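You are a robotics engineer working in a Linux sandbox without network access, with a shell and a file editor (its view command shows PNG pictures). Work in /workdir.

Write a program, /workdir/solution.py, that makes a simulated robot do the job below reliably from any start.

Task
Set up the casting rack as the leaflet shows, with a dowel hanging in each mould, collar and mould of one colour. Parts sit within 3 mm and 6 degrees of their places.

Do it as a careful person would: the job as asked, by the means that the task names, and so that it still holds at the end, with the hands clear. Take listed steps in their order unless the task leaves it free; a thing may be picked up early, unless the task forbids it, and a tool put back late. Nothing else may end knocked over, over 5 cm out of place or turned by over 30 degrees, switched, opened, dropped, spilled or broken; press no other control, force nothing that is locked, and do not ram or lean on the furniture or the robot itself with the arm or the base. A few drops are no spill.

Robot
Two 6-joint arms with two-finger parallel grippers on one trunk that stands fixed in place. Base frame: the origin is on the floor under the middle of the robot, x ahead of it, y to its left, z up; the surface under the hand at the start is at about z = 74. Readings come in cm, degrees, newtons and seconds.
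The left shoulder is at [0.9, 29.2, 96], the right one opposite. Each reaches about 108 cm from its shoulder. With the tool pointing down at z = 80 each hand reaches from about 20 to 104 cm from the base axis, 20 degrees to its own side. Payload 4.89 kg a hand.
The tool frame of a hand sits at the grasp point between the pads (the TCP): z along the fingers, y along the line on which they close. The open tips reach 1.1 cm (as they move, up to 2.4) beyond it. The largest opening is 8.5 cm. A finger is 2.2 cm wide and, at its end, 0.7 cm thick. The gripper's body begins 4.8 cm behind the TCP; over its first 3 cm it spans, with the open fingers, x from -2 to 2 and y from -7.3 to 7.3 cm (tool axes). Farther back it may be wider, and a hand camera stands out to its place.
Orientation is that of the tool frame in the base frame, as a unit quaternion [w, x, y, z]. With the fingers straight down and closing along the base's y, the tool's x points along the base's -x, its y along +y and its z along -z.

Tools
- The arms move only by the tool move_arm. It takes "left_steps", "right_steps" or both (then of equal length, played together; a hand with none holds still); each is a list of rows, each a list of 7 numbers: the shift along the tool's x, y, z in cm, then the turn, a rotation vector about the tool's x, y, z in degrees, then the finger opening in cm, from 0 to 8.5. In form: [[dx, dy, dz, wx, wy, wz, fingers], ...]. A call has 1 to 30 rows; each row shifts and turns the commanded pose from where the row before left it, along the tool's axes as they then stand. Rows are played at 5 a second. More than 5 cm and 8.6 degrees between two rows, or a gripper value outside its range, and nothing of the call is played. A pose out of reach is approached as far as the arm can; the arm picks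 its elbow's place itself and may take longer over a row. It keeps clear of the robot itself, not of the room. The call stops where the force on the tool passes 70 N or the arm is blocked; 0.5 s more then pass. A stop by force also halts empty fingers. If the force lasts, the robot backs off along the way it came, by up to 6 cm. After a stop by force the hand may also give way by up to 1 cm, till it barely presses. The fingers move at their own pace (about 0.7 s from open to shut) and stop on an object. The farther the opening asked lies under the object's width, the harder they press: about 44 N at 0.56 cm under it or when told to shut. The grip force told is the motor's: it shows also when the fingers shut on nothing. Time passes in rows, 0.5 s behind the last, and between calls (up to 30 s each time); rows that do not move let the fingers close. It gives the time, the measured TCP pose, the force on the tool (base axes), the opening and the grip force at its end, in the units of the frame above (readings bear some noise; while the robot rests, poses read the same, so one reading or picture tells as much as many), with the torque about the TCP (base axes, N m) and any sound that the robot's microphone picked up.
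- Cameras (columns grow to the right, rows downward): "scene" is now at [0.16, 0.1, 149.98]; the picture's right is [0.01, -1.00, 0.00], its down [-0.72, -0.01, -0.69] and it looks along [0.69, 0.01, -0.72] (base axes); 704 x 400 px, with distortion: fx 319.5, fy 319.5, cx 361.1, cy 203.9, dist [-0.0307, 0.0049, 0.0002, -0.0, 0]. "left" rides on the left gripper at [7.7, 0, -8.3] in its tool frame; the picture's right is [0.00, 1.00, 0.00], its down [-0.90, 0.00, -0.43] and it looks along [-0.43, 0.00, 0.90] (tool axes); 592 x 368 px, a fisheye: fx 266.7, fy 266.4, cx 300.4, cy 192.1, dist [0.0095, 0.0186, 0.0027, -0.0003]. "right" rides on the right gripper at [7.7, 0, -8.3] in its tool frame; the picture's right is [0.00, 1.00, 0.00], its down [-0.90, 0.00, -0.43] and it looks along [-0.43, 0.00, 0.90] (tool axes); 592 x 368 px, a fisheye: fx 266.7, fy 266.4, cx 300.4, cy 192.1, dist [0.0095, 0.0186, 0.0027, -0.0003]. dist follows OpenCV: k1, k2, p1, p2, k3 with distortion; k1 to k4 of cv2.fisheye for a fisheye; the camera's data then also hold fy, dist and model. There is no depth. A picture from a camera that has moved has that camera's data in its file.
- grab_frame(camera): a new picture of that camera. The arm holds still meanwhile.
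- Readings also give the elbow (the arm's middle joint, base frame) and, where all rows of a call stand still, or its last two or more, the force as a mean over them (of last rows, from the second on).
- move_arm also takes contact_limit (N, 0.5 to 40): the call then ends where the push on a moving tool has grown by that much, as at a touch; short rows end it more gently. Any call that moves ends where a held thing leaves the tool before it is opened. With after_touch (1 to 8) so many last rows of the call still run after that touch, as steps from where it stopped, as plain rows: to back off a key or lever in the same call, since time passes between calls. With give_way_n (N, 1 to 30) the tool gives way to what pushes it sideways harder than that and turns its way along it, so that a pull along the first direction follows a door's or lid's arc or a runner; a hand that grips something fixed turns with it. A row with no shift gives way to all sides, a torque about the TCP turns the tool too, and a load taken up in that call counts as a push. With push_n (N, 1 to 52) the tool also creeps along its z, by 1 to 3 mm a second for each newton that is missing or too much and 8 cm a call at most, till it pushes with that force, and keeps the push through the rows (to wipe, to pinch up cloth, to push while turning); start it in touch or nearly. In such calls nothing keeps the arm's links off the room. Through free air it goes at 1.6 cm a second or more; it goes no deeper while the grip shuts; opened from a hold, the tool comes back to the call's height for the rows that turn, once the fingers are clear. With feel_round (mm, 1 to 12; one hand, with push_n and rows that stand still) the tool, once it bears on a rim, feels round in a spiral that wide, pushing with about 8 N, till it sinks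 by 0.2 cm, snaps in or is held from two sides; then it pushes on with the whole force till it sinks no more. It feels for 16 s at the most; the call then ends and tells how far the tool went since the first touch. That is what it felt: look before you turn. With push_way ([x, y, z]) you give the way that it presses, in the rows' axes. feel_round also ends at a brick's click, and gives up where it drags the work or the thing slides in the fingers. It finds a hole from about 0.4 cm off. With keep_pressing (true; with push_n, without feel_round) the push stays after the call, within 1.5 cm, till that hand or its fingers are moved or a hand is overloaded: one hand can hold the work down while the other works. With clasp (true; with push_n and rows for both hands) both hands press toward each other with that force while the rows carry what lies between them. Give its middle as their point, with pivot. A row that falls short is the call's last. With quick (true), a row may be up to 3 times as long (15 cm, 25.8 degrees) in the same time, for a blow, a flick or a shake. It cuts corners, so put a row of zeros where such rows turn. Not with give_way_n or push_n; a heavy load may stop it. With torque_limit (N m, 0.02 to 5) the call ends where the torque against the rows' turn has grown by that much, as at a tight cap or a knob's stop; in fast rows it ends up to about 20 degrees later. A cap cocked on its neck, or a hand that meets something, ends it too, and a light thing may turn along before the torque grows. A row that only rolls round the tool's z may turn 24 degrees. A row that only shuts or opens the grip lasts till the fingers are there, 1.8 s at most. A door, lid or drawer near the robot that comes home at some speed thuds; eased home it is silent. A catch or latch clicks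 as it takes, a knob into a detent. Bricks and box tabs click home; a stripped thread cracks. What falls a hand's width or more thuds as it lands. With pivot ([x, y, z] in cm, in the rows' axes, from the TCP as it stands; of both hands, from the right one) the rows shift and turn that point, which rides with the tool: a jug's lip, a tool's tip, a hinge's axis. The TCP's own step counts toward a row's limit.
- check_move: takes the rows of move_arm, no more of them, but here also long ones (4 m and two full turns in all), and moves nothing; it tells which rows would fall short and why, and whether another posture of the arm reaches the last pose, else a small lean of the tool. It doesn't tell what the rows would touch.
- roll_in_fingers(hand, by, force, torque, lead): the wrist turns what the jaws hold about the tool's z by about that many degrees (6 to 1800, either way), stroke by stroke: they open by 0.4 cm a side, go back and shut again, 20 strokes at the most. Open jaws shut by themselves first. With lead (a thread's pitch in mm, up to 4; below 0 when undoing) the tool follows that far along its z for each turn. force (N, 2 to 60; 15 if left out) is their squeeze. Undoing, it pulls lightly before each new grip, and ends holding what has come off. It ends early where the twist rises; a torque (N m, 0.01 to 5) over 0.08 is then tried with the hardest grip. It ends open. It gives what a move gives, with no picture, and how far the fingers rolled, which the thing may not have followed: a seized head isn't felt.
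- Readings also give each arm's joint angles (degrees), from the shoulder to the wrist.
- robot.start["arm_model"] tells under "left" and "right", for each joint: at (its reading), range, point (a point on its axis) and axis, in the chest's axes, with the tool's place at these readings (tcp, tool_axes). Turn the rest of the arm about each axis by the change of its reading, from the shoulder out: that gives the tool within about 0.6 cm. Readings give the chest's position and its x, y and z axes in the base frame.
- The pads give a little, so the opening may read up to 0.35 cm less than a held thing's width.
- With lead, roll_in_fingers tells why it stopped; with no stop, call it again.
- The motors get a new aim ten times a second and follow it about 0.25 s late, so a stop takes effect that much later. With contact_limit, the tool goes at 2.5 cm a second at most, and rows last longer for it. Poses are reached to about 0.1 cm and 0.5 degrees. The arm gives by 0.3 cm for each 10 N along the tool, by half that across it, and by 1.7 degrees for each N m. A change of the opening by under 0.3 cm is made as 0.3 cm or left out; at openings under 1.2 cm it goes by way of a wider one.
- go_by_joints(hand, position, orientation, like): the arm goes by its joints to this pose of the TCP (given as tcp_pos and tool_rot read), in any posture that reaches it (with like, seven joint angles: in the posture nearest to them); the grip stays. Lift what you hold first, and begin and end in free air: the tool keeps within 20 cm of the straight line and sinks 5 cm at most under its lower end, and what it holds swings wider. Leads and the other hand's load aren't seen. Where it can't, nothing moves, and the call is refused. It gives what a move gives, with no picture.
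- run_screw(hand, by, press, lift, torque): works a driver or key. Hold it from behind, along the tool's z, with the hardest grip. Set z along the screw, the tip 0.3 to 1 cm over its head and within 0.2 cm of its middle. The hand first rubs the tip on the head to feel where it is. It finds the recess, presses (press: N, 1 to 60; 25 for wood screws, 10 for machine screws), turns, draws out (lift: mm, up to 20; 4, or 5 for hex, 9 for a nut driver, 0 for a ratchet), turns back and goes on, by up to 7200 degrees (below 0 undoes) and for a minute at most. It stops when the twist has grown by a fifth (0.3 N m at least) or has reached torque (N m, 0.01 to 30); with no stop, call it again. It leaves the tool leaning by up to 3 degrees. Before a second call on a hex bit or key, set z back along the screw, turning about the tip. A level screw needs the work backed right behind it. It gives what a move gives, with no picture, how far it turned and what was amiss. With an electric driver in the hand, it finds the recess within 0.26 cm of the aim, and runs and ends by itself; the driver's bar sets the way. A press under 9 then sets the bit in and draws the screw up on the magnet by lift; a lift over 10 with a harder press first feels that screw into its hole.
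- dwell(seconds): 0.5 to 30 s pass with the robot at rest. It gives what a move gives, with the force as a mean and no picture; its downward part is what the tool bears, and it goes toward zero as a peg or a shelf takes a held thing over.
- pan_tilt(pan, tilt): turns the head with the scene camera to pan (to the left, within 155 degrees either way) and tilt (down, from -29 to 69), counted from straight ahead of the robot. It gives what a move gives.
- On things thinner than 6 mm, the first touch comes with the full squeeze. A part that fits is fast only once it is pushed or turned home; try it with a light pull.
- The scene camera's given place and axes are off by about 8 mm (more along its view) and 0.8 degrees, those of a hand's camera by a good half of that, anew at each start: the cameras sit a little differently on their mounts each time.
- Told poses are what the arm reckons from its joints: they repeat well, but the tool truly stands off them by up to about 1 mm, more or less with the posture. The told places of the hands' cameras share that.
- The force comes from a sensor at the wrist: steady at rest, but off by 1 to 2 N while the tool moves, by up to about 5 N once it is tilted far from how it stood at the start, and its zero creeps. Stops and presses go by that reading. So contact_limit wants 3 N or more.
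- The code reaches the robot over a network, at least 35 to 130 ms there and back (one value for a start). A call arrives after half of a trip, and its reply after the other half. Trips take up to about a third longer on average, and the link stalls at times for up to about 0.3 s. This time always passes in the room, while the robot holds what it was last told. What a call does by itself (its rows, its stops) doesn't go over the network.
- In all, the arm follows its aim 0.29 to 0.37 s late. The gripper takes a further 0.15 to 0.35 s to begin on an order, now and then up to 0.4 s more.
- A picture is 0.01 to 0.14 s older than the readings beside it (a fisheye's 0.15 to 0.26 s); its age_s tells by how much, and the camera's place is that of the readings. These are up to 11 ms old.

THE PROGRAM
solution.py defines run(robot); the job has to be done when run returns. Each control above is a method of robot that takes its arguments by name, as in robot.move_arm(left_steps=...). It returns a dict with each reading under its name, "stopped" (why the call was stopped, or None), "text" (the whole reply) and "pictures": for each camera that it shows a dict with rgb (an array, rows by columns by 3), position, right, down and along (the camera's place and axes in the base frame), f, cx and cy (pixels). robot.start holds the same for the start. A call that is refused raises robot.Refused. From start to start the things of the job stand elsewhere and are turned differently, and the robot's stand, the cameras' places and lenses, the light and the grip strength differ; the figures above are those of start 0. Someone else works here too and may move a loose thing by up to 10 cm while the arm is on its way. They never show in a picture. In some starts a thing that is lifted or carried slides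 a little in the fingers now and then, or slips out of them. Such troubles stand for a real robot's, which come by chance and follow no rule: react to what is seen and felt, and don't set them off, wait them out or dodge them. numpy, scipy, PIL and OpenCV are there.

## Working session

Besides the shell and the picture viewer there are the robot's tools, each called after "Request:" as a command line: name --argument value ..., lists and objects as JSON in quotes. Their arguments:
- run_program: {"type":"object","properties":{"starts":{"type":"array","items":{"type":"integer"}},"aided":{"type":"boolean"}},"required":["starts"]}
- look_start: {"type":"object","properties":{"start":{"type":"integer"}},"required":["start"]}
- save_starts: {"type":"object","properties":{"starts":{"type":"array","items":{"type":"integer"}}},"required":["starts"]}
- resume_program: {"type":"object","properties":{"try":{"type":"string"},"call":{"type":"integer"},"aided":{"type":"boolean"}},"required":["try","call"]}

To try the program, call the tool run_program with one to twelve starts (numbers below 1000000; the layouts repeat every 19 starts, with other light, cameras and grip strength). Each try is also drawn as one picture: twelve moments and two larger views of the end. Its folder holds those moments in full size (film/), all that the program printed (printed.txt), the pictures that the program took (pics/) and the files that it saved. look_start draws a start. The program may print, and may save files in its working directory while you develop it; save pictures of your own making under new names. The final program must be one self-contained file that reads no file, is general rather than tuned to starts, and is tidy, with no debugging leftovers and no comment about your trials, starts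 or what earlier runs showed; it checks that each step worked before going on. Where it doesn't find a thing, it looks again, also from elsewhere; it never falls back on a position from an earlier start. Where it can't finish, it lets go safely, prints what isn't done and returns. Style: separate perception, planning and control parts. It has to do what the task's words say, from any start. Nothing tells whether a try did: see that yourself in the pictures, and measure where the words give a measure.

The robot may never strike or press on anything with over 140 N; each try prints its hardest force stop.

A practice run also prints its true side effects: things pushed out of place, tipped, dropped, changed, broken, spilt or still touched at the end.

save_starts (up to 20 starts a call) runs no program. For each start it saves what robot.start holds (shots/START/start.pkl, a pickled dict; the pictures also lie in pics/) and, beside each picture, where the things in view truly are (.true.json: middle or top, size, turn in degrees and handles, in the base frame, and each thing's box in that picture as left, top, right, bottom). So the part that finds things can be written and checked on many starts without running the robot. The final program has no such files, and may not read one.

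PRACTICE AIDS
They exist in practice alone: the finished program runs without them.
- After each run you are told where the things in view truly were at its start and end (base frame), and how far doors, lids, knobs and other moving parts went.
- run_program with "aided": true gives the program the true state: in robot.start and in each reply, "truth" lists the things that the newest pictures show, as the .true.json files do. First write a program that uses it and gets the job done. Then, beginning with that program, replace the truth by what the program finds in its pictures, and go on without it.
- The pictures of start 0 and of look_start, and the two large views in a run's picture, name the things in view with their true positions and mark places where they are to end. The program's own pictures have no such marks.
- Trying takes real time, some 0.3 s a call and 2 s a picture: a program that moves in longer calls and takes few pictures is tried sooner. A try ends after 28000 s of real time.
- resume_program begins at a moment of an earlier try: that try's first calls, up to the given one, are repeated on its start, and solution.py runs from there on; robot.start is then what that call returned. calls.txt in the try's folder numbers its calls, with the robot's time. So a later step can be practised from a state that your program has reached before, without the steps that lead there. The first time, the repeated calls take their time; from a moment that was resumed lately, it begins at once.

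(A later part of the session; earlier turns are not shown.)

```bash
cd /workdir; cat src/35_scene.py
```

```text
# ---------------------------------------------------------------------------
# Perception: what is where
# ---------------------------------------------------------------------------

AREA = (30, -70), (120, 75)
LEANING = np.array([1.0, 1.0, 0, 2.0, 2.0, 0])
SURE = 0.8
FREE = np.array([1.0, 1.0, 1.0, 8.0, 8.0, 8.0])


def usual_rests(shape):
    """The ways in which a part is laid out for the job."""
    if shape is BAR:
        return [resting(BAR, STANDING, lift) for lift in (BAR_REST_TOP, 0)] + [resting(BAR, about(EX, 24))]
    return [resting(shape, STANDING, DOWEL_STAND_FLOOR if shape is DOWEL else 0)]


def lying_attitudes(shape):
    """How a part may lie; one with a collar or a lip lies aslant."""
    aslant = {DOWEL: [about(EY, 86.3)], MOULD: [about(EY, 85)]}
    return {BAR: [ON_EDGE], UPRIGHT: [ON_SIDE, ON_EDGE], **aslant}.get(shape, [ON_SIDE])


def fallen_rests(shape):
    """The ways in which a part may come to lie, on the table or on the base."""
    attitudes = lying_attitudes(shape) + [ON_HEAD] * (shape in (LEVEL, MOULD))
    return ([resting(shape, attitude) for attitude in attitudes]
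            + [resting(shape, attitude, BASE_TOP) for attitude in attitudes + [STANDING]])


def yaws_to_try(shape, rest):
    """The turns about the vertical that make a resting shape look different."""
    if not shape.period and abs(rest.R[2, 2]) > 0.99:
        return np.zeros(1)
    return np.arange(0, 180 if rest.tilt < 1 else 360, 3 if shape is BAR else 12)


def right_way_up(body, views, others):
    """The body, or its twin turned end for end where that is upward or, for a fallen upright, shows the pin."""
    if body.shape in (JACKET, BAR) and body.pose.tilt > 90:
        return body.at(body.pose * Pose(2 * body.shape.middle, ON_HEAD))
    if body.shape is UPRIGHT and not body.standing:
        twin = body.at(body.pose * Pose((0, 0, UPRIGHT_TOP - 0.1), ON_HEAD))
        return max(body, twin, key=lambda upright: pin_glint(upright, views, others))
    return body


def merit(found):
    return (found.edges + 0.5 * found.paint) * convincing(found, 0.45)


class Scene:
    """The base, the parts that are accounted for, and what has to be kept clear of."""

    def __init__(self, base, steps):
        self.base, self.steps = base, steps
        self.parts = []
        self.fixtures = []
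        self.table = None
        self.clutter = None
        self.last_loss = base.middle

    def bodies(self, *left_out):
        return [body for body in [self.base] + self.parts + self.fixtures if body not in left_out]

    def loose(self, shape, colour):
        return [part for part in self.parts if (part.shape, part.colour, part.seat) == (shape, colour, None)]

    def due_seats(self):
        """The empty seats of the first of the leaflet's steps that isn't complete."""
        empty = [[seat for seat in seats if not seat.part] for seats in self.steps]
        return next(filter(None, empty), [])

    def missing(self):
        """The kinds of part of which some aren't accounted for, with their number."""
        counts = [(shape, colour, count - sum((part.shape, part.colour) == (shape, colour) for part in self.parts))
                  for shape, colour, count in KIT]
        return [entry for entry in counts if entry[2] > 0]

    def on_table(self, places, margin=0.0):
        pose, half = self.table
        return (np.abs((places[..., :2] - pose.p[:2]) @ pose.R[:2, :2]) < half - margin).all(-1)

    def behind_rack(self, places):
        along, across, _ = self.base.pose.to_local(places).T
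        return (np.abs(along) < 22) & (across * self.base.pose.R[0, 1] > 1.0)

    def chart_room(self, chart):
        """Finds the table and the leaflet, and fences off the wall behind and the neighbour's table."""
        self.table, leaflet = find_table(chart), find_leaflet(chart, self.base)
        if not self.table or not leaflet:
            return False
        pose, (depth, width) = self.table
        wall = plain("wall", Box((depth + 1.0, -width - 30, 0), (depth + 10, width + 30, 80)))
        neighbour = plain("next table", Box((-depth, -width - 40, -5), (depth, -width - 5, 10)))
        self.fixtures = [leaflet, Body(wall, pose), Body(neighbour, pose)]
        return True

    def chart_clutter(self, chart):
        self.clutter = Clutter(chart, self.on_table(chart.cells), self.bodies())

    def move_rack(self, pose):
        """Notes a new pose of the base; what sits in it goes along."""
        shift = pose * self.base.pose.inverse()
        for body in [self.base] + [part for part in self.parts if part.seat]:
            body.pose = shift * body.pose

    def forget(self, part):
        self.parts.remove(part)
        self.last_loss = part.middle
        if part.seat:
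            part.seat.part = None

    def settle(self):
        """Gives each empty seat the loose part that sits in it, if any."""
        for seat in itertools.chain(*self.steps):
            for part in self.loose(seat.shape, seat.colour):
                if not seat.part and seat.holds(part, self.base):
                    part.seat, seat.part = seat, part

    def search(self, chart, least):
        """Looks for the parts that aren't accounted for: as laid out, in their seats, and as they may have fallen.

        Finds of less than the least merit are passed over.
        """
        for shape, colour, count in self.missing():
            guesses = [(score + 0.15, body) for score, body in self.guesses(chart, shape, colour, count, False)]
            if sum(score > 1.35 for score, _ in guesses) < count:
                astray = self.seat_guesses(chart.views, shape, colour) + (
                    self.dowel_guesses(chart, colour) if shape is DOWEL else self.guesses(chart, shape, colour, count, True))
                guesses += [(score, body) for score, body in astray if self.borne(body)]
            for score, body in sorted(guesses, key=lambda guess: -guess[0]):
                if score > least and count and not self.known(body, chart.views):
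                    log("   merit", body, round(score, 2))  # dev
                    self.parts.append(right_way_up(body, chart.views, self.bodies()))
                    count -= 1
        self.settle()

    def known(self, body, views):
        """Whether a find is only a part that is known already: the views show that one wherever they show this."""
        points, views = body.pose.to_world(body.shape.painted), best_views(body, views, (), 4)
        return any(np.mean([part.hides(2 * points - view.pose.p, view.pose.p, 0.4) for view in views]) > 0.7
                   for part in self.parts if (part.shape, part.colour) == (body.shape, body.colour))

    def seat_guesses(self, views, shape, colour):
        """Bodies fitted in and on the seats for this shape, each with its merit."""
        others, found = self.bodies(), []
        for seat in itertools.chain(*self.steps):
            if seat.shape is shape and not seat.part:
                for share in (0, 0.5, 1):
                    body = Body(shape, (self.base.pose * seat.place).shifted(share * seat.depth * EZ), colour)
                    near = best_views(body, views, others, 4)
                    body = fit(body, near, others, FREE, COARSE if share else FINE)
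                    found.append((merit(evidence(body, near, others)), body))
        return found

    def guesses(self, chart, shape, colour, count, fallen):
        """Bodies fitted at the likeliest spots of a chart, each with its merit. A fallen one may lean on something."""
        others, found = self.bodies(), []
        allowed = self.on_table(chart.cells, -1.0)
        for rest in usual_rests(shape) + (fallen_rests(shape) if fallen else []):
            yaws = yaws_to_try(shape, rest)
            turns = [0] if len(yaws) == 1 else (-3, -1.5, 0, 1.5, 3) if shape is BAR else np.arange(-16, 17, 4)
            if shape is UPRIGHT and rest.tilt < 1:
                turns = np.arange(-90, 90, 10)
            shown = Body(shape, rest, colour).colour_from(100 * EZ)
            ends = (0, 180) if 45 < rest.tilt < 135 and shape in (LEVEL, MOULD) else (0,)
            for pose, end in itertools.product(chart.spots(shape, shown, rest, yaws, allowed, count + 1 + (count > 1)), ends):
                body = Body(shape, pose, colour)
                views = best_views(body, chart.views, others, 4 if fallen or shape is BAR else 3)
                poses = [turned(body, end + angle) for angle in turns]
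                body = scan(body, poses, shift_grid(EX, EY, 1.2, 0.2), views, others)
                leaning = [COARSE, WIDE] if fallen and self.gap_round(body) < 2.0 else [COARSE] * (shape is BAR)
                fits = [fit(body, views, others, FREE, reaches) for reaches in leaning]
                for body in fits or [fit(body, views, others, LEANING if shape is DOWEL else ON_TABLE)]:
                    if self.has_room(body):
                        found.append((merit(evidence(body, views, others)), body))
        return found

    def dowel_guesses(self, chart, colour):
        """Dowels fitted wherever a collar shows, however they lie or lean, each with its merit."""
        others, found = self.bodies(), []
        for collar in chart.knobs(colour, 0.8, np.arange(0.9, 15, 0.6), self.on_table(chart.cells, -1.0), 14):
            views = [view for view in chart.views if view.shows(collar[None], self.parts + [self.base])[0]]
            for body in dowels_from(collar, colour, views, 2) if views else ():
                near = best_views(body, chart.views, others, 4)
                body = fit(body, near, others, FREE, COARSE)
                if self.has_room(body):
                    found.append((merit(evidence(body, near, others)), body))
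        return found

    def has_room(self, body):
        """Whether a body could be there: over the table, and neither inside another nor floating high."""
        skin = body.skin
        clear = all(other.distance(skin).min() > -0.8 for other in self.bodies())
        return clear and -0.5 < skin[:, 2].min() - TABLE_Z < PIN_TOP + 1

    def gap_round(self, body):
        """How far a body is from the nearest thing other than the table."""
        things = self.bodies() + ([self.clutter] if self.clutter else [])
        return min(thing.distance(body.skin).min() for thing in things)

    def borne(self, body):
        """Whether a body has something under it to rest on."""
        return min(body.skin[:, 2].min() - TABLE_Z, self.gap_round(body)) < 0.5

    def sighting(self, body, view, reach=1.0):
        """The body as this view shows it, if it is within reach of where it was believed to be; else None."""
        others = self.bodies(body)
        spread = LEANING if body.shape is DOWEL and body.standing else ON_TABLE
        seen = fit(body, [view], others, spread)
        found = evidence(seen, [view], others)
        if found.edges < SURE and reach:
            turns = np.arange(-2, 3) * 6 / body.shape.radius if body.shape.period or not body.standing else [0]
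            shifted = scan(body, [turned(body, angle) for angle in turns], shift_grid(EX, EY, reach, 0.1),
                           [view], others, 0.1)
            shifted = fit(shifted, [view], others, spread)
            better = evidence(shifted, [view], others)
            if better.edges > found.edges + 0.05:
                seen, found = shifted, better
        return seen if convincing(found) and (reach or found.edges > SURE - 0.05 and found.count > 40) else None

    def base_anew(self, views):
        """The base as these views show it, wherever that is; else None."""
        rough = find_base(Chart(views, *AREA))
        if not rough:
            return None
        others = [part for part in self.parts if not part.seat]
        base = scan(rough, [turned(rough, angle) for angle in range(-3, 4)], shift_grid(EX, EY, 2.0, 0.2), views, others)
        base = fit(base, views, others, ON_TABLE, COARSE)
        return base if evidence(base, views, others).edges > SURE - 0.1 else None

    def unseated(self, views):
        """The parts that these views no longer show in their seats. A jacket is told by the mould that hides it."""
        amiss = []
        for part in [part for part in self.parts if part.shape is not JACKET]:
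            others = self.bodies(part)
            seen = fit(part, views, others, LEANING if part.shape is DOWEL else ON_TABLE)
            found = evidence(seen, views, others)
            log("   inspect", part, np.round(found, 2), (seen.middle - (self.base.pose * part.seat.place).to_world(part.shape.middle)).round(2), round(seen.pose.tilt, 1))  # dev
            if found.count >= 40 and not (convincing(found) and part.seat.holds(seen, self.base)):
                amiss.append(part)
        return amiss

    def gone(self, views):
        """The loose parts whose place these views show bare."""
        absent = []
        for part in self.parts:
            near = [view for view in views if np.linalg.norm(part.middle - view.pose.p) < 36]
            if near and not part.seat:
                painted, others = part.pose.to_world(part.shape.painted), self.bodies(part)
                found = np.concatenate([view.materials(painted, others) for view in near])
                bare = (found == MATERIALS.index("table")).sum()
                if bare > max(3, 0.4 * (found != MATERIALS.index("unseen")).sum()):
                    if not any(self.sighting(part, view) for view in near):
                        absent.append(part)
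        return absent

    def held(self, part, view, grip):
        """The part as this view shows it between the fingers, where it was last held by this grip; else None.

        One view tells distance poorly, so its foot is taken to be as high as before unless it has clearly slid.
        """
        others = self.bodies(part)
        expected = part.at(view.tool * grip.inverse())
        pads = view.tool * Pose((0, 0, fingertip(view.opening) - PAD_DEPTH))
        hanging = part.shape is DOWEL and expected.pose.tilt < 35
        if hanging:
            expected = swung_to_band(expected, view, pads)
        ray = pads.to_local(view.pose.p)
        sight_line = pads * Pose(R=about(EY, np.degrees(np.arctan2(-ray[0], -ray[2]))))
        lean = 1.0 if part.shape is DOWEL or not expected.standing else 0.2
        firm = fit(expected, [view], others, (0.05, 0.1, 0.15, 0.4, lean, 0.4), FINE, sight_line)
        swung = fit(expected, [view], others, (0.05, 0.1, 0.15, 0.4, 3.0, 0.4), COARSE, sight_line)
        span = 60 / part.shape.radius + 6
        scanned = scan(expected, swings(expected, pads, np.linspace(-span, span, 25)),
                       shift_grid(pads.R[:, 0], pads.R[:, 2], 1.5, 0.1), [view], others, 0.1)
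        slid = [fit(body, [view], others, (0.4, 0.15, 0.4, 1.5, 4.0, 1.0), reaches, pads)
                for body, reaches in ((swung, COARSE), (scanned, FINE))]
        candidates = [firm, swung] + slid
        scores = np.array([evidence(body, [view], others).edges for body in candidates]) + (0.07, 0.03, 0, 0)
        log("   scores", scores.round(2))  # dev
        seen = candidates[scores.argmax()]
        aside = sight_line.to_local(seen.pose.to_world(expected.pose.to_local(pads.p)))[0]
        rise, bearing = seen.pose.p[2] - expected.pose.p[2], seen.pose.p - view.pose.p
        if abs(aside) < 0.12 and abs(rise) < 0.3:
            seen.pose = seen.pose.shifted(-rise * unit(bearing) / min(unit(bearing)[2], -0.5))
        if hanging:
            seen = swung_to_band(seen, view, pads)
        return seen if scores.max() > 0.5 else None
```

```bash
cd /workdir; sed -n 1,290p src/40_planning.py
```

```text
# ---------------------------------------------------------------------------
# Planning: the arm and the room it needs
# ---------------------------------------------------------------------------

SIDES = {"left": 1, "right": -1}
SHOULDER = np.array([6.0, 42.0, 96.0])
ARM_SPAN, ARM_OFFSET, KNUCKLE, WRIST_TO_TCP = 81.7, 13.4, 10.0, 24.2
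JOINT_RADIUS, FOREARM_RADIUS, FLANGE_RADIUS = 6.3, 4.8, 4.2
ROLL_LIMIT, LEAN_LIMIT, TILT_LIMIT, LEEWAY = 165.0, 55.0, 56.0, 12.0
POINTING_DOWN = np.diag([-1.0, 1.0, -1.0])
ROW_SHIFT, ROW_TURN = 3.0, 7.0
GENTLE_ROW, GUARDED_ROW = 0.12, 0.5
TRAVEL_HEIGHT, SEARCH_HEIGHT, PARTING = 13.5, 19.0, 2.0
CARRY_HEIGHT, HIGHEST_CARRY, CARRY_CELL, CARRY_ROW, CLIMB = 1.0, 22.0, 2.5, 1.8, 3.0
MOST_OUTLOOKS = 18
LEAST_ROOM, AMPLE_ROOM, WIDE_BERTH = 0.5, 1.2, 1.8
EASY_REACH = np.array([62.0, 20.0, TABLE_Z])

PALM_POINTS = np.vstack([solid.surface(1.6) for solid in (
    Box((6.3, -1.8, -12.0), (9.8, 1.8, -8.3)), Box((-5.7, -1.6, -12.0), (-3.2, 1.6, -8.5)),
    Box((-1.9, -1.5, -4.9), (1.9, 1.5, -4.8)), Rod(3.7, -12.0, -9.5))])


def tool_attitude(yaw=0.0, pitch=0.0, roll=0.0):
    """The tool's axes: at zero it points down with the camera toward the robot; pitch swings the fingers ahead."""
    return about(EZ, yaw) @ about(EY, -pitch) @ about(EX, roll) @ POINTING_DOWN


def tool_pose(x, y, height, yaw=0.0, pitch=0.0):
    return Pose((x, y, TABLE_Z + height), tool_attitude(yaw, pitch))


def hand_points(opening):
    """Points on the fingers, and points on the rest of the hand, in the tool frame."""
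    solids, corners = finger_solids(opening), link_outline(opening)
    fingers = np.vstack([solid.surface(0.8) for solid in solids[0::4] + solids[1::4]])
    links = [(x, side * y, z) for a, b in zip(corners, corners[1:]) for y, z in np.linspace(a, b, 5)[1:]
             for side in (-1, 1) for x in (-1.8, 0, 1.8)]
    return fingers, np.vstack([links, PALM_POINTS])


def carried(points, tools):
    """Points of the tool frame for each of several tool poses."""
    return np.array([tool.to_world(points) for tool in tools])


class Postures:
    """How an arm stands for each of several tool poses."""

    def __init__(self, hand, tools):
        side, axes = SIDES[hand], np.array([tool.R for tool in tools])
        x, y, z = axes.transpose(2, 0, 1)
        wrist = np.array([tool.p for tool in tools]) - WRIST_TO_TCP * z
        shoulder = SHOULDER * (1, side, 1)
        flat = (wrist - shoulder)[:, :2]
        heading = np.arctan2(flat[:, 1], flat[:, 0]) + side * np.arcsin(ARM_OFFSET / np.hypot(*flat.T).clip(20))
        across = np.stack([-np.sin(heading), np.cos(heading), 0 * heading], 1)
        link = unit(np.cross(z, across))
        knuckle = wrist - KNUCKLE * link
        forearm_end = knuckle + side * ARM_OFFSET * across
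        span = np.linalg.norm(forearm_end - shoulder, axis=1)
        elbow = (forearm_end + shoulder) / 2 + np.sqrt((ARM_SPAN ** 2 - span ** 2).clip(0))[:, None] / 2 * EZ
        self.slack = ARM_SPAN - span
        self.roll = np.degrees(np.arctan2((link * y).sum(1), -(link * x).sum(1)))
        self.unwound_yaw = np.degrees(heading) - self.roll
        lean = np.degrees(np.arcsin((across * z).sum(1)))
        excess = np.max([np.abs(self.roll) - ROLL_LIMIT, np.abs(lean) - LEAN_LIMIT,
                         np.degrees(np.arccos(-z[:, 2].clip(-1, 1))) - TILT_LIMIT - 8], axis=0)
        self.possible = (self.slack > 0.3) & (span > 25) & (excess < LEEWAY)
        self.easy = self.possible & (self.slack > 0.8) & (excess < 0)
        forearm = unit(elbow - forearm_end)
        self.balls = np.stack([wrist, knuckle, (knuckle + forearm_end) / 2, forearm_end, forearm_end + 8 * forearm,
                               forearm_end + 16 * forearm, wrist + 6 * z, wrist + 10 * z], 1)
        self.radii = np.repeat([JOINT_RADIUS, FOREARM_RADIUS, FLANGE_RADIUS], [4, 2, 2])


def gaps(points, bodies, reach=3.0):
    """Each point's distance from the nearest of the bodies, as far as reach."""
    flat = points.reshape(-1, 3)
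    nearest = np.full(len(flat), reach)
    low, high = flat.min(0), flat.max(0)
    for body in bodies:
        skin = body.skin
        near_low, near_high = skin.min(0) - reach - 0.2, skin.max(0) + reach + 0.2
        if (near_low < high).all() and (near_high > low).all():
            near = ((flat > near_low) & (flat < near_high)).all(1)
            nearest[near] = np.minimum(nearest[near], body.distance(flat[near]))
    return nearest.reshape(points.shape[:-1])


def arm_room(postures, bodies):
    """For each posture the least distance of the wrist and forearm from the table and the bodies."""
    nearest = np.minimum(gaps(postures.balls, bodies, 12.0), postures.balls[..., 2] - TABLE_Z)
    return (nearest - postures.radii).min(1)


def crowding(room, needed, ample):
    """A cost that is nil with ample room, grows as it dwindles, and is infinite below what is needed."""
    return np.where(room < needed, np.inf, (1 - (room - needed) / (ample - needed)).clip(0) ** 2)


def upward(tool):
    """The way in which the pads slide off a part as steeply as they can."""
    return unit(EZ - tool.R[2, 1] * tool.R[:, 1])


def risen(tool, height):
    """The pose of a hand that has left a part by this much: first off it, then straight up."""
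    return tool.shifted(min(height, PARTING) * upward(tool) + max(height - PARTING, 0) * EZ)


# ---------------------------------------------------------------------------
# Planning: grips
# ---------------------------------------------------------------------------

# The ways to hold each part: the jaws' turn about its axis, its width there, how low on it the pads may reach from
# its top, the height at which they take it from the side (either is None if they can't), and what speaks against it.
# With a roll, the jaws take a lying part by its two ends.
Hold = namedtuple("Hold", "turn width floor waist handicap roll", defaults=[0.0, 0])
HOLDS = {
    LEVEL: [Hold(0, 2.8, 0.8, 0.9)] + [Hold(90, 1.8, 0.0, None, 1.0, roll) for roll in (-90, 90)],
    JACKET: [Hold(0, 4.95, 1.4, 1.75)] + [Hold(90, 3.5, 0.0, None, 1.0, roll) for roll in (-90, 90)],
    MOULD: [Hold(0, 4.8, 3.7, 4.0)] + [Hold(90, 4.8, 0.0, None, 1.0, roll) for roll in (-90, 90)],
    UPRIGHT: [Hold(0, 3.6, 7.0, 6.0), Hold(90, 1.8, 7.0, 6.0)]
    + [Hold(angle, 0.8, UPRIGHT_TOP + 0.25, None, 4.0) for angle in range(0, 180, 15)],
    BAR: [Hold(0, 3.0, 0.2, 0.7)],
    DOWEL: [Hold(0, 1.78, 9.45, 10.0), Hold(0, 0.6, None, 6.5, 1.0), Hold(0, 0.6, None, 2.5, 1.0)],
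}
APPROACH_MARGINS = 2.0, 1.1, 0.6
RELEASE_MARGIN = 0.9
PAD_OVER_TABLE, LEAST_BITE = 0.15, 0.2

# grip is the tool's pose in the part's frame; the part is set down turned by twist about its own axis, and is
# let go shortfall above its place where the pads reach too low on it to go all the way.
Transfer = namedtuple("Transfer", "cost hand part width opening grip twist shortfall")


def pad_corners(width):
    tip = fingertip(width)
    return np.array([(i * PAD_WIDTH / 2, j * (width / 2 + 0.8), tip) for i in (-1, 1) for j in (-1, 1)])


def basic_grip(hold, pitch, offset):
    """The tool's pose in a part's frame with the pads on its axis, as low as the hold allows."""
    c, s = np.cos(np.radians(pitch)), abs(np.sin(np.radians(pitch)))
    height = hold.floor + PAD_DEPTH * c + PAD_WIDTH / 2 * s if abs(pitch) <= TILT_LIMIT else hold.waist
    pads = Pose((offset, 0, height), tool_attitude(hold.turn, pitch))
    if hold.roll:
        pads = Pose((0, 0, hold.width / 2), tool_attitude(hold.turn + pitch, 0, hold.roll)) * Pose((0, 0, -0.4))
    return pads * Pose((0, 0, PAD_DEPTH - fingertip(hold.width)))


def closed_grip(transfer, tool):
    """The grip that results at this tool pose: the jaws centre and square the part, and leave the rest as it was."""
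    pads = Pose((0, 0, fingertip(transfer.width) - PAD_DEPTH))
    planned = transfer.grip * pads
    step = planned.step_to(transfer.part.pose.inverse() * tool * pads)
    return planned.nudged(step * (1, 0, 1, 0, 1, 0)) * pads.inverse()


def twists(shape, pose):
    """The turns about its own axis that leave a part looking the same; for a lying one, nearly level jaws."""
    if shape.period:
        return np.arange(0, 360, shape.period)
    level = np.degrees(np.arctan2(pose.R[2, 1], pose.R[2, 0]))
    if abs(pose.R[2, 2]) > 0.98:
        return np.arange(0, 360, 15) - pose.yaw
    return level + np.add.outer((0, 180), (0, -6, 6, -12, 12)).ravel()


def grips_from_above(shape, pose, grip):
    """Each twist that brings a grip to a part from above with fairly level jaws, and the grip so twisted."""
    options = [(twist, Pose.flat(0, 0, 0, twist) * grip) for twist in twists(shape, pose)]
    return [(twist, twisted) for twist, twisted in options
            if angle_between(pose.R @ twisted.R[:, 2], -EZ) <= TILT_LIMIT and abs(pose.R[2] @ twisted.R[:, 1]) < 0.6]


def bite(grip, width):
    """How far the pads reach past the axis of a part that they take from the side."""
    return (grip.to_world(pad_corners(width))[:, :2] @ unit(grip.R[:2, 2])).max()


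def off_the_table(pose, grip, width, opening):
    """The grip, drawn back as far as is needed to keep the fingertips over the table."""
    tool = pose * grip
    lack = TABLE_Z + PAD_OVER_TABLE - tool.to_world(np.vstack([pad_corners(width), pad_corners(opening)]))[:, 2].min()
    if lack <= 0:
        return grip
    sideways = np.hypot(*pose.R[:2, 2]) * (pose.R[:, 2] @ tool.R[:, 2] < -0.5)
    return pose.inverse() * tool.shifted(lack * (upward(tool) / upward(tool)[2] - 0.6 * sideways * pose.R[:, 2]))


class Planner:
    """Chooses hands, grips and paths for a scene. tried holds the stances that have led to nothing of late."""

    def __init__(self, scene):
        self.scene = scene
        self.tried = []

    def hand_costs(self, body, tools, opening, others, supports):
        """How tight it is for the hand at each of these poses round a body, and on the way up from there.

        The fingers may skim the body's supports.
        """
        fingers, rest = hand_points(opening)
        costs = np.zeros(len(tools))
        for heights, every in (([0.0], 1), (np.arange(PARTING, TRAVEL_HEIGHT, PARTING), 2)):
            open_yet = np.flatnonzero(np.isfinite(costs))
            if not len(open_yet):
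                break
            poses = [risen(tools[k], height) for k in open_yet for height in heights]
            tips, palm = [carried(points, poses).reshape(len(open_yet), -1, 3) for points in (fingers[::every ** 2], rest[::every])]
            palm_room = np.minimum(gaps(palm, others + supports), palm[..., 2] - TABLE_Z).min(1)
            clutter_room = self.scene.clutter.distance(np.hstack([tips, palm])).min(1)
            costs[open_yet] = np.maximum(costs[open_yet], (
                3 * crowding(gaps(tips, others).min(1), 0.2, 1.2) + 3 * crowding(palm_room, 0.6, 2.5)
                + crowding(gaps(palm, [body]).min(1), 0.3, 1.0) + 4 * (1 - clutter_room).clip(0, 2) ** 2
                + np.where(gaps(tips, supports).min(1) < 0.0, np.inf, 0)))
        return costs

    def attempts(self, hand, tool):
        """How often a stance like this one has been tried."""
        steps = [tool.step_to(other) for other_hand, other in self.tried if other_hand == hand]
        return sum(np.linalg.norm(step[:3]) < 2.5 and np.linalg.norm(step[3:]) < 25 for step in steps)

    def arm_costs(self, hand, tools, rise):
        """How hard it is for an arm to be at each of these poses and to rise from there, and its wrist's roll."""
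        postures = Postures(hand, tools)
        raised = Postures(hand, [tool.shifted(rise * EZ) for tool in tools])
        room = arm_room(postures, self.scene.bodies())
        costs = (3 * crowding(np.minimum(postures.slack, raised.slack), 0.8, 5.0) + 3 * crowding(room, 1.0, 4.0)
                 + (postures.roll / 180) ** 2 + [self.attempts(hand, tool) for tool in tools])
        return np.where(postures.easy & raised.easy, costs, np.inf), postures.roll

    def stances(self, body, grip, width, opening, others, supports):
        """The ways to stand round a body with a grip: twist, the grip so twisted, and cost and roll for each hand."""
        options = [(twist, off_the_table(body.pose, twisted, width, opening))
                   for twist, twisted in grips_from_above(body.shape, body.pose, grip)]
        if not body.shape.period and abs(body.pose.R[2, 2]) < 0.5:
            options = [option for option in options if bite(option[1], width) > LEAST_BITE]
        if not options:
            return [], {}
        tools = [body.pose * grip for _, grip in options]
        rise = TRAVEL_HEIGHT + (0 if body.standing else body.shape.skin[:, 2].max())
        arms = {hand: self.arm_costs(hand, tools, rise) for hand in HANDS}
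        costs = np.array([(angle_between(tool.R[:, 2], -EZ) / 30) ** 2 + 10 * abs(tool.R[2, 1]) * (not body.standing)
                          for tool in tools])
        useful = np.flatnonzero(np.isfinite(np.minimum(*[cost for cost, _ in arms.values()])))
        if len(useful):
            costs[useful] += self.hand_costs(body, [tools[k] for k in useful], opening, others, supports)
        return options, {hand: (cost + costs, roll) for hand, (cost, roll) in arms.items()}

    def transfer(self, part, start, target, supports=()):
        """The best way to bring a part from a start pose to a target pose with one grip, or None."""
        scene, shape, lying, placed = self.scene, part.shape, part.at(start), part.at(target)
        supports = [scene.base] + list(supports)
        others = scene.bodies(part, *supports)
        if gaps(placed.skin, [body for body in others if not body.seat]).min() < 0.2:
            return None
        under = [body for body in supports + others if body.distance(lying.skin).min() < 0.3]
        around = scene.bodies(part, *under)
        pitches = sorted(np.arange(-140, 141, 10.0) if shape is not BAR else (-20, -10, 0, 10, 20), key=abs)
        offsets = (0, -1.7, 1.7, -3.4, 3.4) if shape is BAR else (0,)
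        best = None
        for pitch, hold, offset in itertools.product(pitches, HOLDS[shape], offsets):
            if (hold.floor if abs(pitch) <= TILT_LIMIT else hold.waist) is None:
                continue
            handicap = 0.3 * abs(offset) + 0.5 * (pitch < 0) + hold.handicap
            grip = basic_grip(hold, pitch, offset)
            if (best and best.cost < handicap + 2 * (pitch / 30) ** 2 * (lying.standing and placed.standing)
                    or not grips_from_above(shape, target, grip)):
                continue
            for extra, margin in enumerate(APPROACH_MARGINS):
                takes, take_costs = self.stances(lying, grip, hold.width, hold.width + margin, around, under)
                if takes and any(np.isfinite(take_costs[hand][0]).any() for hand in HANDS):
                    break
            else:
                continue
            lowest = min((taken.to_world(pad_corners(hold.width))[:, 2]).min() for _, taken in takes)
            shortfall = max(0.0, hold.floor - lowest) if placed.standing else 0.0
            raised = placed.at(target.shifted(shortfall * EZ))
            puts, put_costs = self.stances(raised, grip, hold.width, hold.width + RELEASE_MARGIN, others, supports)
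            for hand in HANDS if puts else ():
                (take, take_roll), (put, put_roll) = take_costs[hand], put_costs[hand]
                costs = take[:, None] + put + np.abs(take_roll[:, None] - put_roll) / 180 + handicap + 2 * extra
                i, j = np.unravel_index(costs.argmin(), costs.shape)
                if costs[i, j] < (best.cost if best else np.inf):
                    best = Transfer(costs[i, j], hand, part, hold.width, hold.width + margin, takes[i][1],
                                    puts[j][0] - takes[i][0], shortfall)
        return best
```

```bash
cd /workdir; sed -n 291,560p src/40_planning.py; cat src/50_control.py
```

```text
    def seating(self, part, start, seat):
        return self.transfer(part, start, seat.target(self.scene.base), [support.part for support in seat.supports])

    def next_move(self, seats):
        """The place and the transfer to go on with, or None. Nothing is fetched from under the bar or the dowels."""
        scene = self.scene
        if seats[0].shape not in (LEVEL, DOWEL) and any(part.seat for part in scene.parts if part.shape in (BAR, DOWEL)):
            return None
        ready = [seat for seat in seats if all(support.part for support in seat.supports)]
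        return next(filter(None, self.moves(ready[::-1] if seats[0].shape in (JACKET, UPRIGHT) else ready)), None)

    def moves(self, seats):
        """The ways to go on with these seats, best first; those that don't work are None.

        Parts go straight to their seats if they can, but a fallen dowel is fetched before the others hang in the way.
        Else what lies in the way is moved aside, or else a part is set down anew for a better grip.
        """
        scene = self.scene
        wanted = {part: seat for seat in seats[::-1] for part in scene.loose(seat.shape, seat.colour)}
        for part, seat in wanted.items():
            if part.shape is DOWEL and not part.standing:
                yield self.direct([part], seat) or self.set_down(part, seat)
        for seat in seats:
            yield self.direct(scene.loose(seat.shape, seat.colour), seat)
        if wanted:
            places = np.vstack([(scene.base.pose * seat.place).to_world(seat.shape.skin) for seat in seats])
            strays = [part for part in scene.parts if not part.seat and part.distance(places).min() < 3.0]
            for part in dict.fromkeys(strays + list(wanted)):
                yield self.set_down(part, wanted.get(part))

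    def direct(self, parts, seat):
        """The seat and the best transfer of one of these parts to it, or None."""
        transfers = list(filter(None, [self.seating(part, part.pose, seat) for part in parts]))
        return (seat, min(transfers, key=lambda transfer: transfer.cost)) if transfers else None

    def set_down(self, part, seat):
        """A spot for a part and the transfer to it, or None. Spots from which it can go on to the seat come first."""
        moves = []
        for spot in self.free_spots(part):
            transfer = self.transfer(part, part.pose, spot.pose)
            if transfer:
                onward = seat and self.seating(part, spot.pose, seat)
                moves.append((transfer.cost + (onward.cost if onward else 100), spot, transfer))
        return min(moves, key=lambda move: move[0])[1:] if moves else None

    def free_spots(self, part):
        """Places on the table where a part has room, on either side of the robot: standing, then lying."""
        scene, shape = self.scene, part.shape
        cells = shift_grid(EX, EY, 40, 2) + scene.table[0].p
        cells = cells[scene.on_table(cells, 5.0)]
        attitudes = [(STANDING, np.arange(0, 180, 45) if shape.period else [0])] * (shape is not DOWEL)
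        attitudes += [(attitude, np.arange(0, 360, 45)) for attitude in lying_attitudes(shape) if shape is not BAR]
        for attitude, yaws in attitudes:
            for yaw, side in itertools.product(yaws, SIDES.values()):
                rest = Pose(R=about(EZ, yaw)) * resting(shape, attitude)
                points = cells[:, None] + rest.to_world(shape.skin[::len(shape.skin) // 24])
                room = np.minimum(gaps(points, scene.bodies(part), 9.0), scene.clutter.distance(points)).min(1)
                worth = room - 0.1 * np.linalg.norm(cells - EASY_REACH * (1, side, 1), axis=1)
                fits = (room > 1.0) & scene.on_table(points, 5.0).all(1) & (side * cells[:, 1] > -5)
                if fits.any():
                    yield Spot(rest.shifted(cells[np.where(fits, worth, -np.inf).argmax()]))

    def unloading(self, hand, load):
        """A spot for a held part and the twist to set it down with, or None."""
        part = load.part
        for spot in itertools.chain(filter(None, [load.origin]), self.free_spots(part)):
            options, costs = self.stances(part.at(spot.pose), load.grip, load.width, load.width + RELEASE_MARGIN,
                                          self.scene.bodies(part, self.scene.base), [self.scene.base])
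            if options and np.isfinite(costs[hand][0]).any():
                return spot, options[costs[hand][0].argmin()][0]
        return None

    # -----------------------------------------------------------------------
    # Paths
    # -----------------------------------------------------------------------

    def roomy(self, hand, tools):
        """Those of these poses that the open hand takes with ease."""
        postures, bodies = Postures(hand, tools), self.scene.bodies()
        points = carried(np.vstack(hand_points(WIDEST))[::3], tools)
        room = np.minimum(gaps(points, bodies).min(1), arm_room(postures, bodies))
        return list(itertools.compress(tools, postures.easy & (postures.slack > 2) & (room > 2)))

    def viewpoint(self, hand, wish):
        """A pose near the wished one, drawn toward the robot as far as reach and room demand, or None."""
        return next(iter(self.roomy(hand, [wish.shifted(-back * EX) for back in range(0, 30, 2)])), None)

    def outlooks(self, place):
        """Hands and poses from which to search the table, so that each shows what the earlier ones showed least."""
        scene, bodies = self.scene, self.scene.bodies()
        points, spots = [shift_grid(EX, EY, 60, spacing) + scene.table[0].p + EZ for spacing in (2.5, 6)]
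        points, spots = points[scene.on_table(points)], spots[scene.on_table(spots, -4.0)]
        points[scene.base.distance(points) < 0] += BASE_TOP * EZ
        points = points[gaps(points, bodies) > 0]
        worth = np.exp(-np.linalg.norm((points - place)[:, :2], axis=1) / 8) + 0.01
        stances = [(hand, tool) for hand, side in SIDES.items() for tool in self.roomy(hand, [
            tool_pose(x, y, SEARCH_HEIGHT, yaw, pitch)
            for x, y, _ in spots if side * y > -6 for yaw in range(-80, 81, 40) for pitch in (0, 20)])]
        clear = np.array([clearness(tool, points, bodies) for _, tool in stances])
        eyes = np.array([(tool * CAMERA_MOUNT).p for _, tool in stances])
        for _ in range(MOST_OUTLOOKS if stances else 0):
            best = (clear @ worth).argmax()
            yield stances[best]
            worth *= 1 - 0.6 * clear[best]
            clear[np.linalg.norm(eyes - eyes[best], axis=1) < 9] *= 0.3

    def route(self, hand, start, goal, opening, load):
        """Tool poses from start to goal as legs: straight up, across at one height, and straight down; or None.

        An empty hand crosses above all the parts. A loaded one crosses as low as is clear, and stays at that height.
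        """
        points, bodies = moving_points(opening, load), self.scene.bodies(load and load.part)
        ends = [waypoint(hand, pose) for pose in (start, goal)]
        best, least = None, np.inf
        for detour, vias in enumerate(detours(*ends)):
            level = [end * (1, 1, 0, 1, 1, 1) for end in [ends[0]] + vias + [ends[1]]]
            across = sweep(level)
            cloud = carried(points, across)
            lowest = TABLE_Z + (CARRY_HEIGHT if load else TRAVEL_HEIGHT) - cloud[..., 2].min()
            usual = max(lowest, start.p[2], goal.p[2])
            lower = [] if load else np.r_[np.arange(usual - 2, lowest, -2.0), lowest]
            for height in np.r_[usual, lower, usual + 1:TABLE_Z + 42]:
                cost = max(height, usual) + 4 * min(detour, 1) + 0.1 * detour
                if cost >= least:
                    break
                tools = [tool.shifted(height * EZ) for tool in across]
                room = self.room(hand, tools, points, bodies, AMPLE_ROOM).min()
                cost += 100 * (AMPLE_ROOM - room)
                if room > LEAST_ROOM and cost < least:
                    best, least = tools, cost
        return best and [straight(start, best[0]), best[1:], [] if load else straight(best[-1], goal)]

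    def room(self, hand, tools, points, bodies, reach):
        """How much room these points of the tool have at each pose, as far as reach, if the arm can go there."""
        postures, cloud = Postures(hand, tools), carried(points, tools)
        room = np.minimum(gaps(cloud, bodies, reach), self.scene.clutter.distance(cloud)).min(1)
        return np.where(postures.possible & (arm_room(postures, bodies) > 1.0), room, -np.inf)

    def lowest_clear(self, hand, tools, points, bodies, margins):
        """For each pose the least height of the TCP that leaves it its margin, and the gap under the load then."""
        floors = np.array([TABLE_Z + tool.p[2] - tool.to_world(points)[:, 2].min() for tool in tools])
        lifts = np.full(len(tools), np.inf)
        for lift in np.arange(CARRY_HEIGHT, HIGHEST_CARRY):
            tight = np.flatnonzero(np.isinf(lifts))
            if len(tight):
                raised = [Pose((*tools[k].p[:2], floors[k] + lift), tools[k].R) for k in tight]
                lifts[tight[self.room(hand, raised, points, bodies, 2 * WIDE_BERTH) > margins[tight]]] = lift
        return floors + lifts, lifts

    def low_route(self, hand, start, goal, opening, load):
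        """A route for a held part that hugs the table, so that a part that slips doesn't fall far; or None.

        It goes round things rather than over them, and shuns the table's edges and the gap behind the rack.
        """
        scene = self.scene
        points, bodies = moving_points(opening, load), scene.bodies(load.part)
        ends = np.array([waypoint(hand, pose) for pose in (start, goal)])
        least = np.clip(self.room(hand, [start.shifted(8 * EZ)], points, bodies, AMPLE_ROOM)[0] - 0.1, -0.3, LEAST_ROOM)

        def distances(places):
            return np.linalg.norm(places[:, None, :2] - ends[:, :2], axis=2) + 1e-6

        def heights(tools, berth):
            margins = np.minimum(berth, least + 0.3 * distances(np.array([tool.p for tool in tools])).min(1))
            return self.lowest_clear(hand, tools, points, bodies, margins)

        cells = shift_grid(EX, EY, 60, CARRY_CELL) + scene.table[0].p
        cells = cells[scene.on_table(cells)]
        shares = distances(cells)[:, :1] / distances(cells).sum(1, keepdims=True)
        stops = np.vstack([ends, np.c_[cells, ends[0, 3:] + shares * (ends[1] - ends[0])[3:]]])
        lifts = heights([pose_at(stop) for stop in stops], WIDE_BERTH)[1]
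        awkward = ~scene.on_table(stops, 2 + load.part.shape.radius) | scene.behind_rack(stops[:, :3])
        walk = cheapest_walk(stops[:, :2], 0.6 * lifts + 2 * (lifts > CARRY_HEIGHT) + 3 * awkward, 1.5 * CARRY_CELL)
        if not walk:
            return None
        across = sweep(smoothed(stops[walk] * (1, 1, 0, 1, 1, 1)), CARRY_ROW)
        needed = heights(across, AMPLE_ROOM)[0]
        needed[[0, -1]] = np.maximum(needed[[0, -1]], ends[:, 2])
        apart = np.abs(np.subtract.outer(*[np.arange(len(across))] * 2))
        profile = (needed - CLIMB * (apart - 1).clip(0)).max(1)
        if not np.isfinite(profile).all():
            return None
        tools = [Pose((*tool.p[:2], height), tool.R) for tool, height in zip(across, profile)]
        if self.room(hand, tools, points, bodies, AMPLE_ROOM).min() < least:
            return None
        return [straight(start, tools[0], CARRY_ROW), tools[1:],
                straight(tools[-1], tools[-1].shifted((needed[-1] - profile[-1]) * EZ), CARRY_ROW)]


def moving_points(opening, load):
    """Points on a hand and on what it holds, in the tool frame."""
    held = [load.grip.to_local(load.part.shape.skin)] if load else []
    return np.vstack([points[::3] for points in hand_points(opening)] + held)


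def cheapest_walk(places, tolls, stride):
    """The indices of the places on the cheapest way from the first to the second, or None."""
    lengths = np.linalg.norm(places[:, None] - places, axis=2) + 1e-3
    costs = np.where(lengths < stride, lengths * (tolls[:, None] + tolls), np.inf)
    totals, onward = dijkstra(costs, indices=1, return_predecessors=True)
    walk = [0]
    while np.isfinite(totals[0]) and walk[-1] != 1:
        walk.append(onward[walk[-1]])
    return walk if len(walk) > 1 else None


def smoothed(waypoints):
    """The waypoints with their corners rounded off."""
    return np.vstack([waypoints[0], (waypoints[:-2] + 2 * waypoints[1:-1] + waypoints[2:]) / 4, waypoints[-1]])


def clearness(tool, points, bodies):
    """How well a hand's camera would show each point from this pose, beside the fingers and past the bodies."""
    camera = tool * CAMERA_MOUNT
    right, down, along = camera.to_local(points).T
    shown = (np.abs(right) < along) & (down > -0.6 * along) & (down < 0.1 * along)
    for body in bodies:
        shown[shown] = ~body.hides(points[shown], camera.p, 0.5)
    return shown * np.minimum(1, (28 / np.linalg.norm(points - camera.p, axis=1)) ** 2)


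def waypoint(hand, pose):
    """A tool pose as place, yaw, pitch and roll, with the yaw wound as the wrist is."""
    yaw, pitch, roll = Rotation.from_matrix(pose.R @ POINTING_DOWN).as_euler("ZYX", degrees=True)
    unwound = Postures(hand, [pose]).unwound_yaw[0]
    return np.r_[pose.p, unwound + wrap(yaw - unwound), -pitch, roll]


def detours(a, b):
    """Lists of waypoints to go by: none, then ever nearer to the robot, where there is room to turn."""
    yield []
    for x in np.r_[min(a[0], b[0]) - np.array([0, 6, 14]), 55]:
        yield [np.r_[x, ((a + b) / 2)[1:]]]
        yield [np.r_[x, a[1:]], np.r_[x, b[1:]]]


def pose_at(waypoint):
    return Pose(waypoint[:3], tool_attitude(*waypoint[3:]))


def sweep(waypoints, shift=ROW_SHIFT):
    """Tool poses through these waypoints, a row apart."""
    rows = [waypoints[0]]
    for a, b in zip(waypoints, waypoints[1:]):
        count = int(np.ceil(max(np.linalg.norm((b - a)[:3]) / shift, np.abs(b - a)[3:].sum() / ROW_TURN, 1)))
        rows += list(np.linspace(a, b, count + 1)[1:])
    return [pose_at(row) for row in rows]


def straight(a, b, shift=ROW_SHIFT):
    """Tool poses from a (left out) to b, no more than this shift apart."""
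    step = a.step_to(b)
    count = int(np.ceil(max(np.linalg.norm(step[:3]) / shift, np.linalg.norm(step[3:]) / ROW_TURN) - 1e-6))
    return [a.nudged(step * k / count) for k in range(1, count + 1)]


def descent(top, bottom):
    """Tool poses from just over a rim to just under a floor, slow where either may be met."""
    height = top.p[2] - bottom.p[2]
    if height < 1.7:
        return straight(top, bottom, GENTLE_ROW)
    entered, near = top.shifted(-0.8 * EZ), bottom.shifted(0.8 * EZ)
    return straight(top, entered, GENTLE_ROW) + straight(entered, near, GUARDED_ROW) + straight(near, bottom, GENTLE_ROW)
# ---------------------------------------------------------------------------
# Control: one arm
# ---------------------------------------------------------------------------

MOST_ROWS = 30
TOUCH, PRESS = 5.0, 16.0
SQUEEZE = 1.2
SETTLING = 0.3


class Setback(Exception):
    """A step didn't go as planned; the job looks again and goes on."""


class Load:
    """A part in a hand: its width there, the tool's pose in its frame, and where it was taken from."""

    def __init__(self, part, width, grip):
        self.part, self.width, self.grip = part, width, grip
        self.origin = Spot(part.pose, STAND_TOP - DOWEL_STAND_FLOOR)
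        self.tries = 0


class Arm:
    """Moves one hand and takes its pictures. aim is the pose that the hand was last told to take."""

    def __init__(self, robot, hand):
        self.robot, self.hand = robot, hand
        self.camera = Camera()
        self.load = self.dropped = None
        self.note(robot.start)
        self.aim, self.asked = self.pose, min(self.opening, WIDEST)

    def note(self, reply):
        w, x, y, z = reply[self.hand + "_tool_rot"]
        self.pose = Pose(reply[self.hand + "_tcp_pos"], Rotation.from_quat([x, y, z, w]).as_matrix())
        self.opening = reply[self.hand + "_grip_width"]
        self.force = np.array(reply[self.hand + "_force"])  # dev

    def play(self, poses, touch):
        """Plays poses as the rows of one call. Returns whether the hand got to the last one."""
        rows = [a.step_to(b).tolist() + [float(self.asked)] for a, b in zip([self.aim] + poses, poses)]
        try:
            reply = self.robot.move_arm(**{self.hand + "_steps": rows}, **({"contact_limit": touch} if touch else {}))
        except self.robot.Refused as refusal:
            raise Setback(f"a move was refused ({refusal})") from refusal
        self.note(reply)
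        arrived = not reply["stopped"] and np.linalg.norm(self.pose.p - poses[-1].p) < 1.0
        if not arrived and "force on the tool changed" not in str(reply["stopped"]): log("   stop", self.hand, (reply["stopped"] or reply["text"])[:110], self.force, (self.pose.p - poses[-1].p).round(2))  # dev
        self.aim = poses[-1] if arrived else self.pose
        if self.load:
            part = self.load.part
            part.pose = self.aim * self.load.grip.inverse()
            if self.opening < (self.load.width + self.asked) / 2:
                self.load, self.dropped = None, part
                raise Setback(f"the {part} slipped out of the fingers")
        return arrived

    def follow(self, poses, touch=None):
        """Follows poses, with touch ending at a push of that size. Returns whether the hand went all the way."""
        return all(self.play(poses[first:first + MOST_ROWS], touch) for first in range(0, len(poses), MOST_ROWS))

    def move(self, poses, touch=None):
        if not self.follow(poses, touch):
            raise Setback(f"the {self.hand} arm was stopped on its way")

    def lower(self, poses, touch):
        """Follows poses that end straight downward, until a touch. The aim stays on that line, though the arm gives."""
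        if not self.follow(poses, touch):
            offset = self.pose.p - poses[-1].p
            if np.hypot(*offset[:2]) < 0.4:
                self.aim = poses[-1].shifted(offset[2] * EZ)

    def open(self, opening, then=()):
        """Sets the fingers' opening, and then follows these poses."""
        self.load, self.asked = None, min(opening, WIDEST)
        self.move([self.aim] * 2 + list(then))

    def close_on(self, width):
        """Shuts the fingers on a part of this width. Returns whether they hold such a one."""
        self.asked = max(0.0, width - SQUEEZE)
        self.follow([self.aim] * 2)
        log("   grip", width, self.opening, self.force)  # dev
        return -0.5 < self.opening - width < 0.3

    def look(self):
        time.sleep(SETTLING)
        picture = self.robot.grab_frame(camera=self.hand)["pictures"][self.hand]
        view = View(picture, self.camera, self.opening)
        self.aim = view.tool
        return view
```

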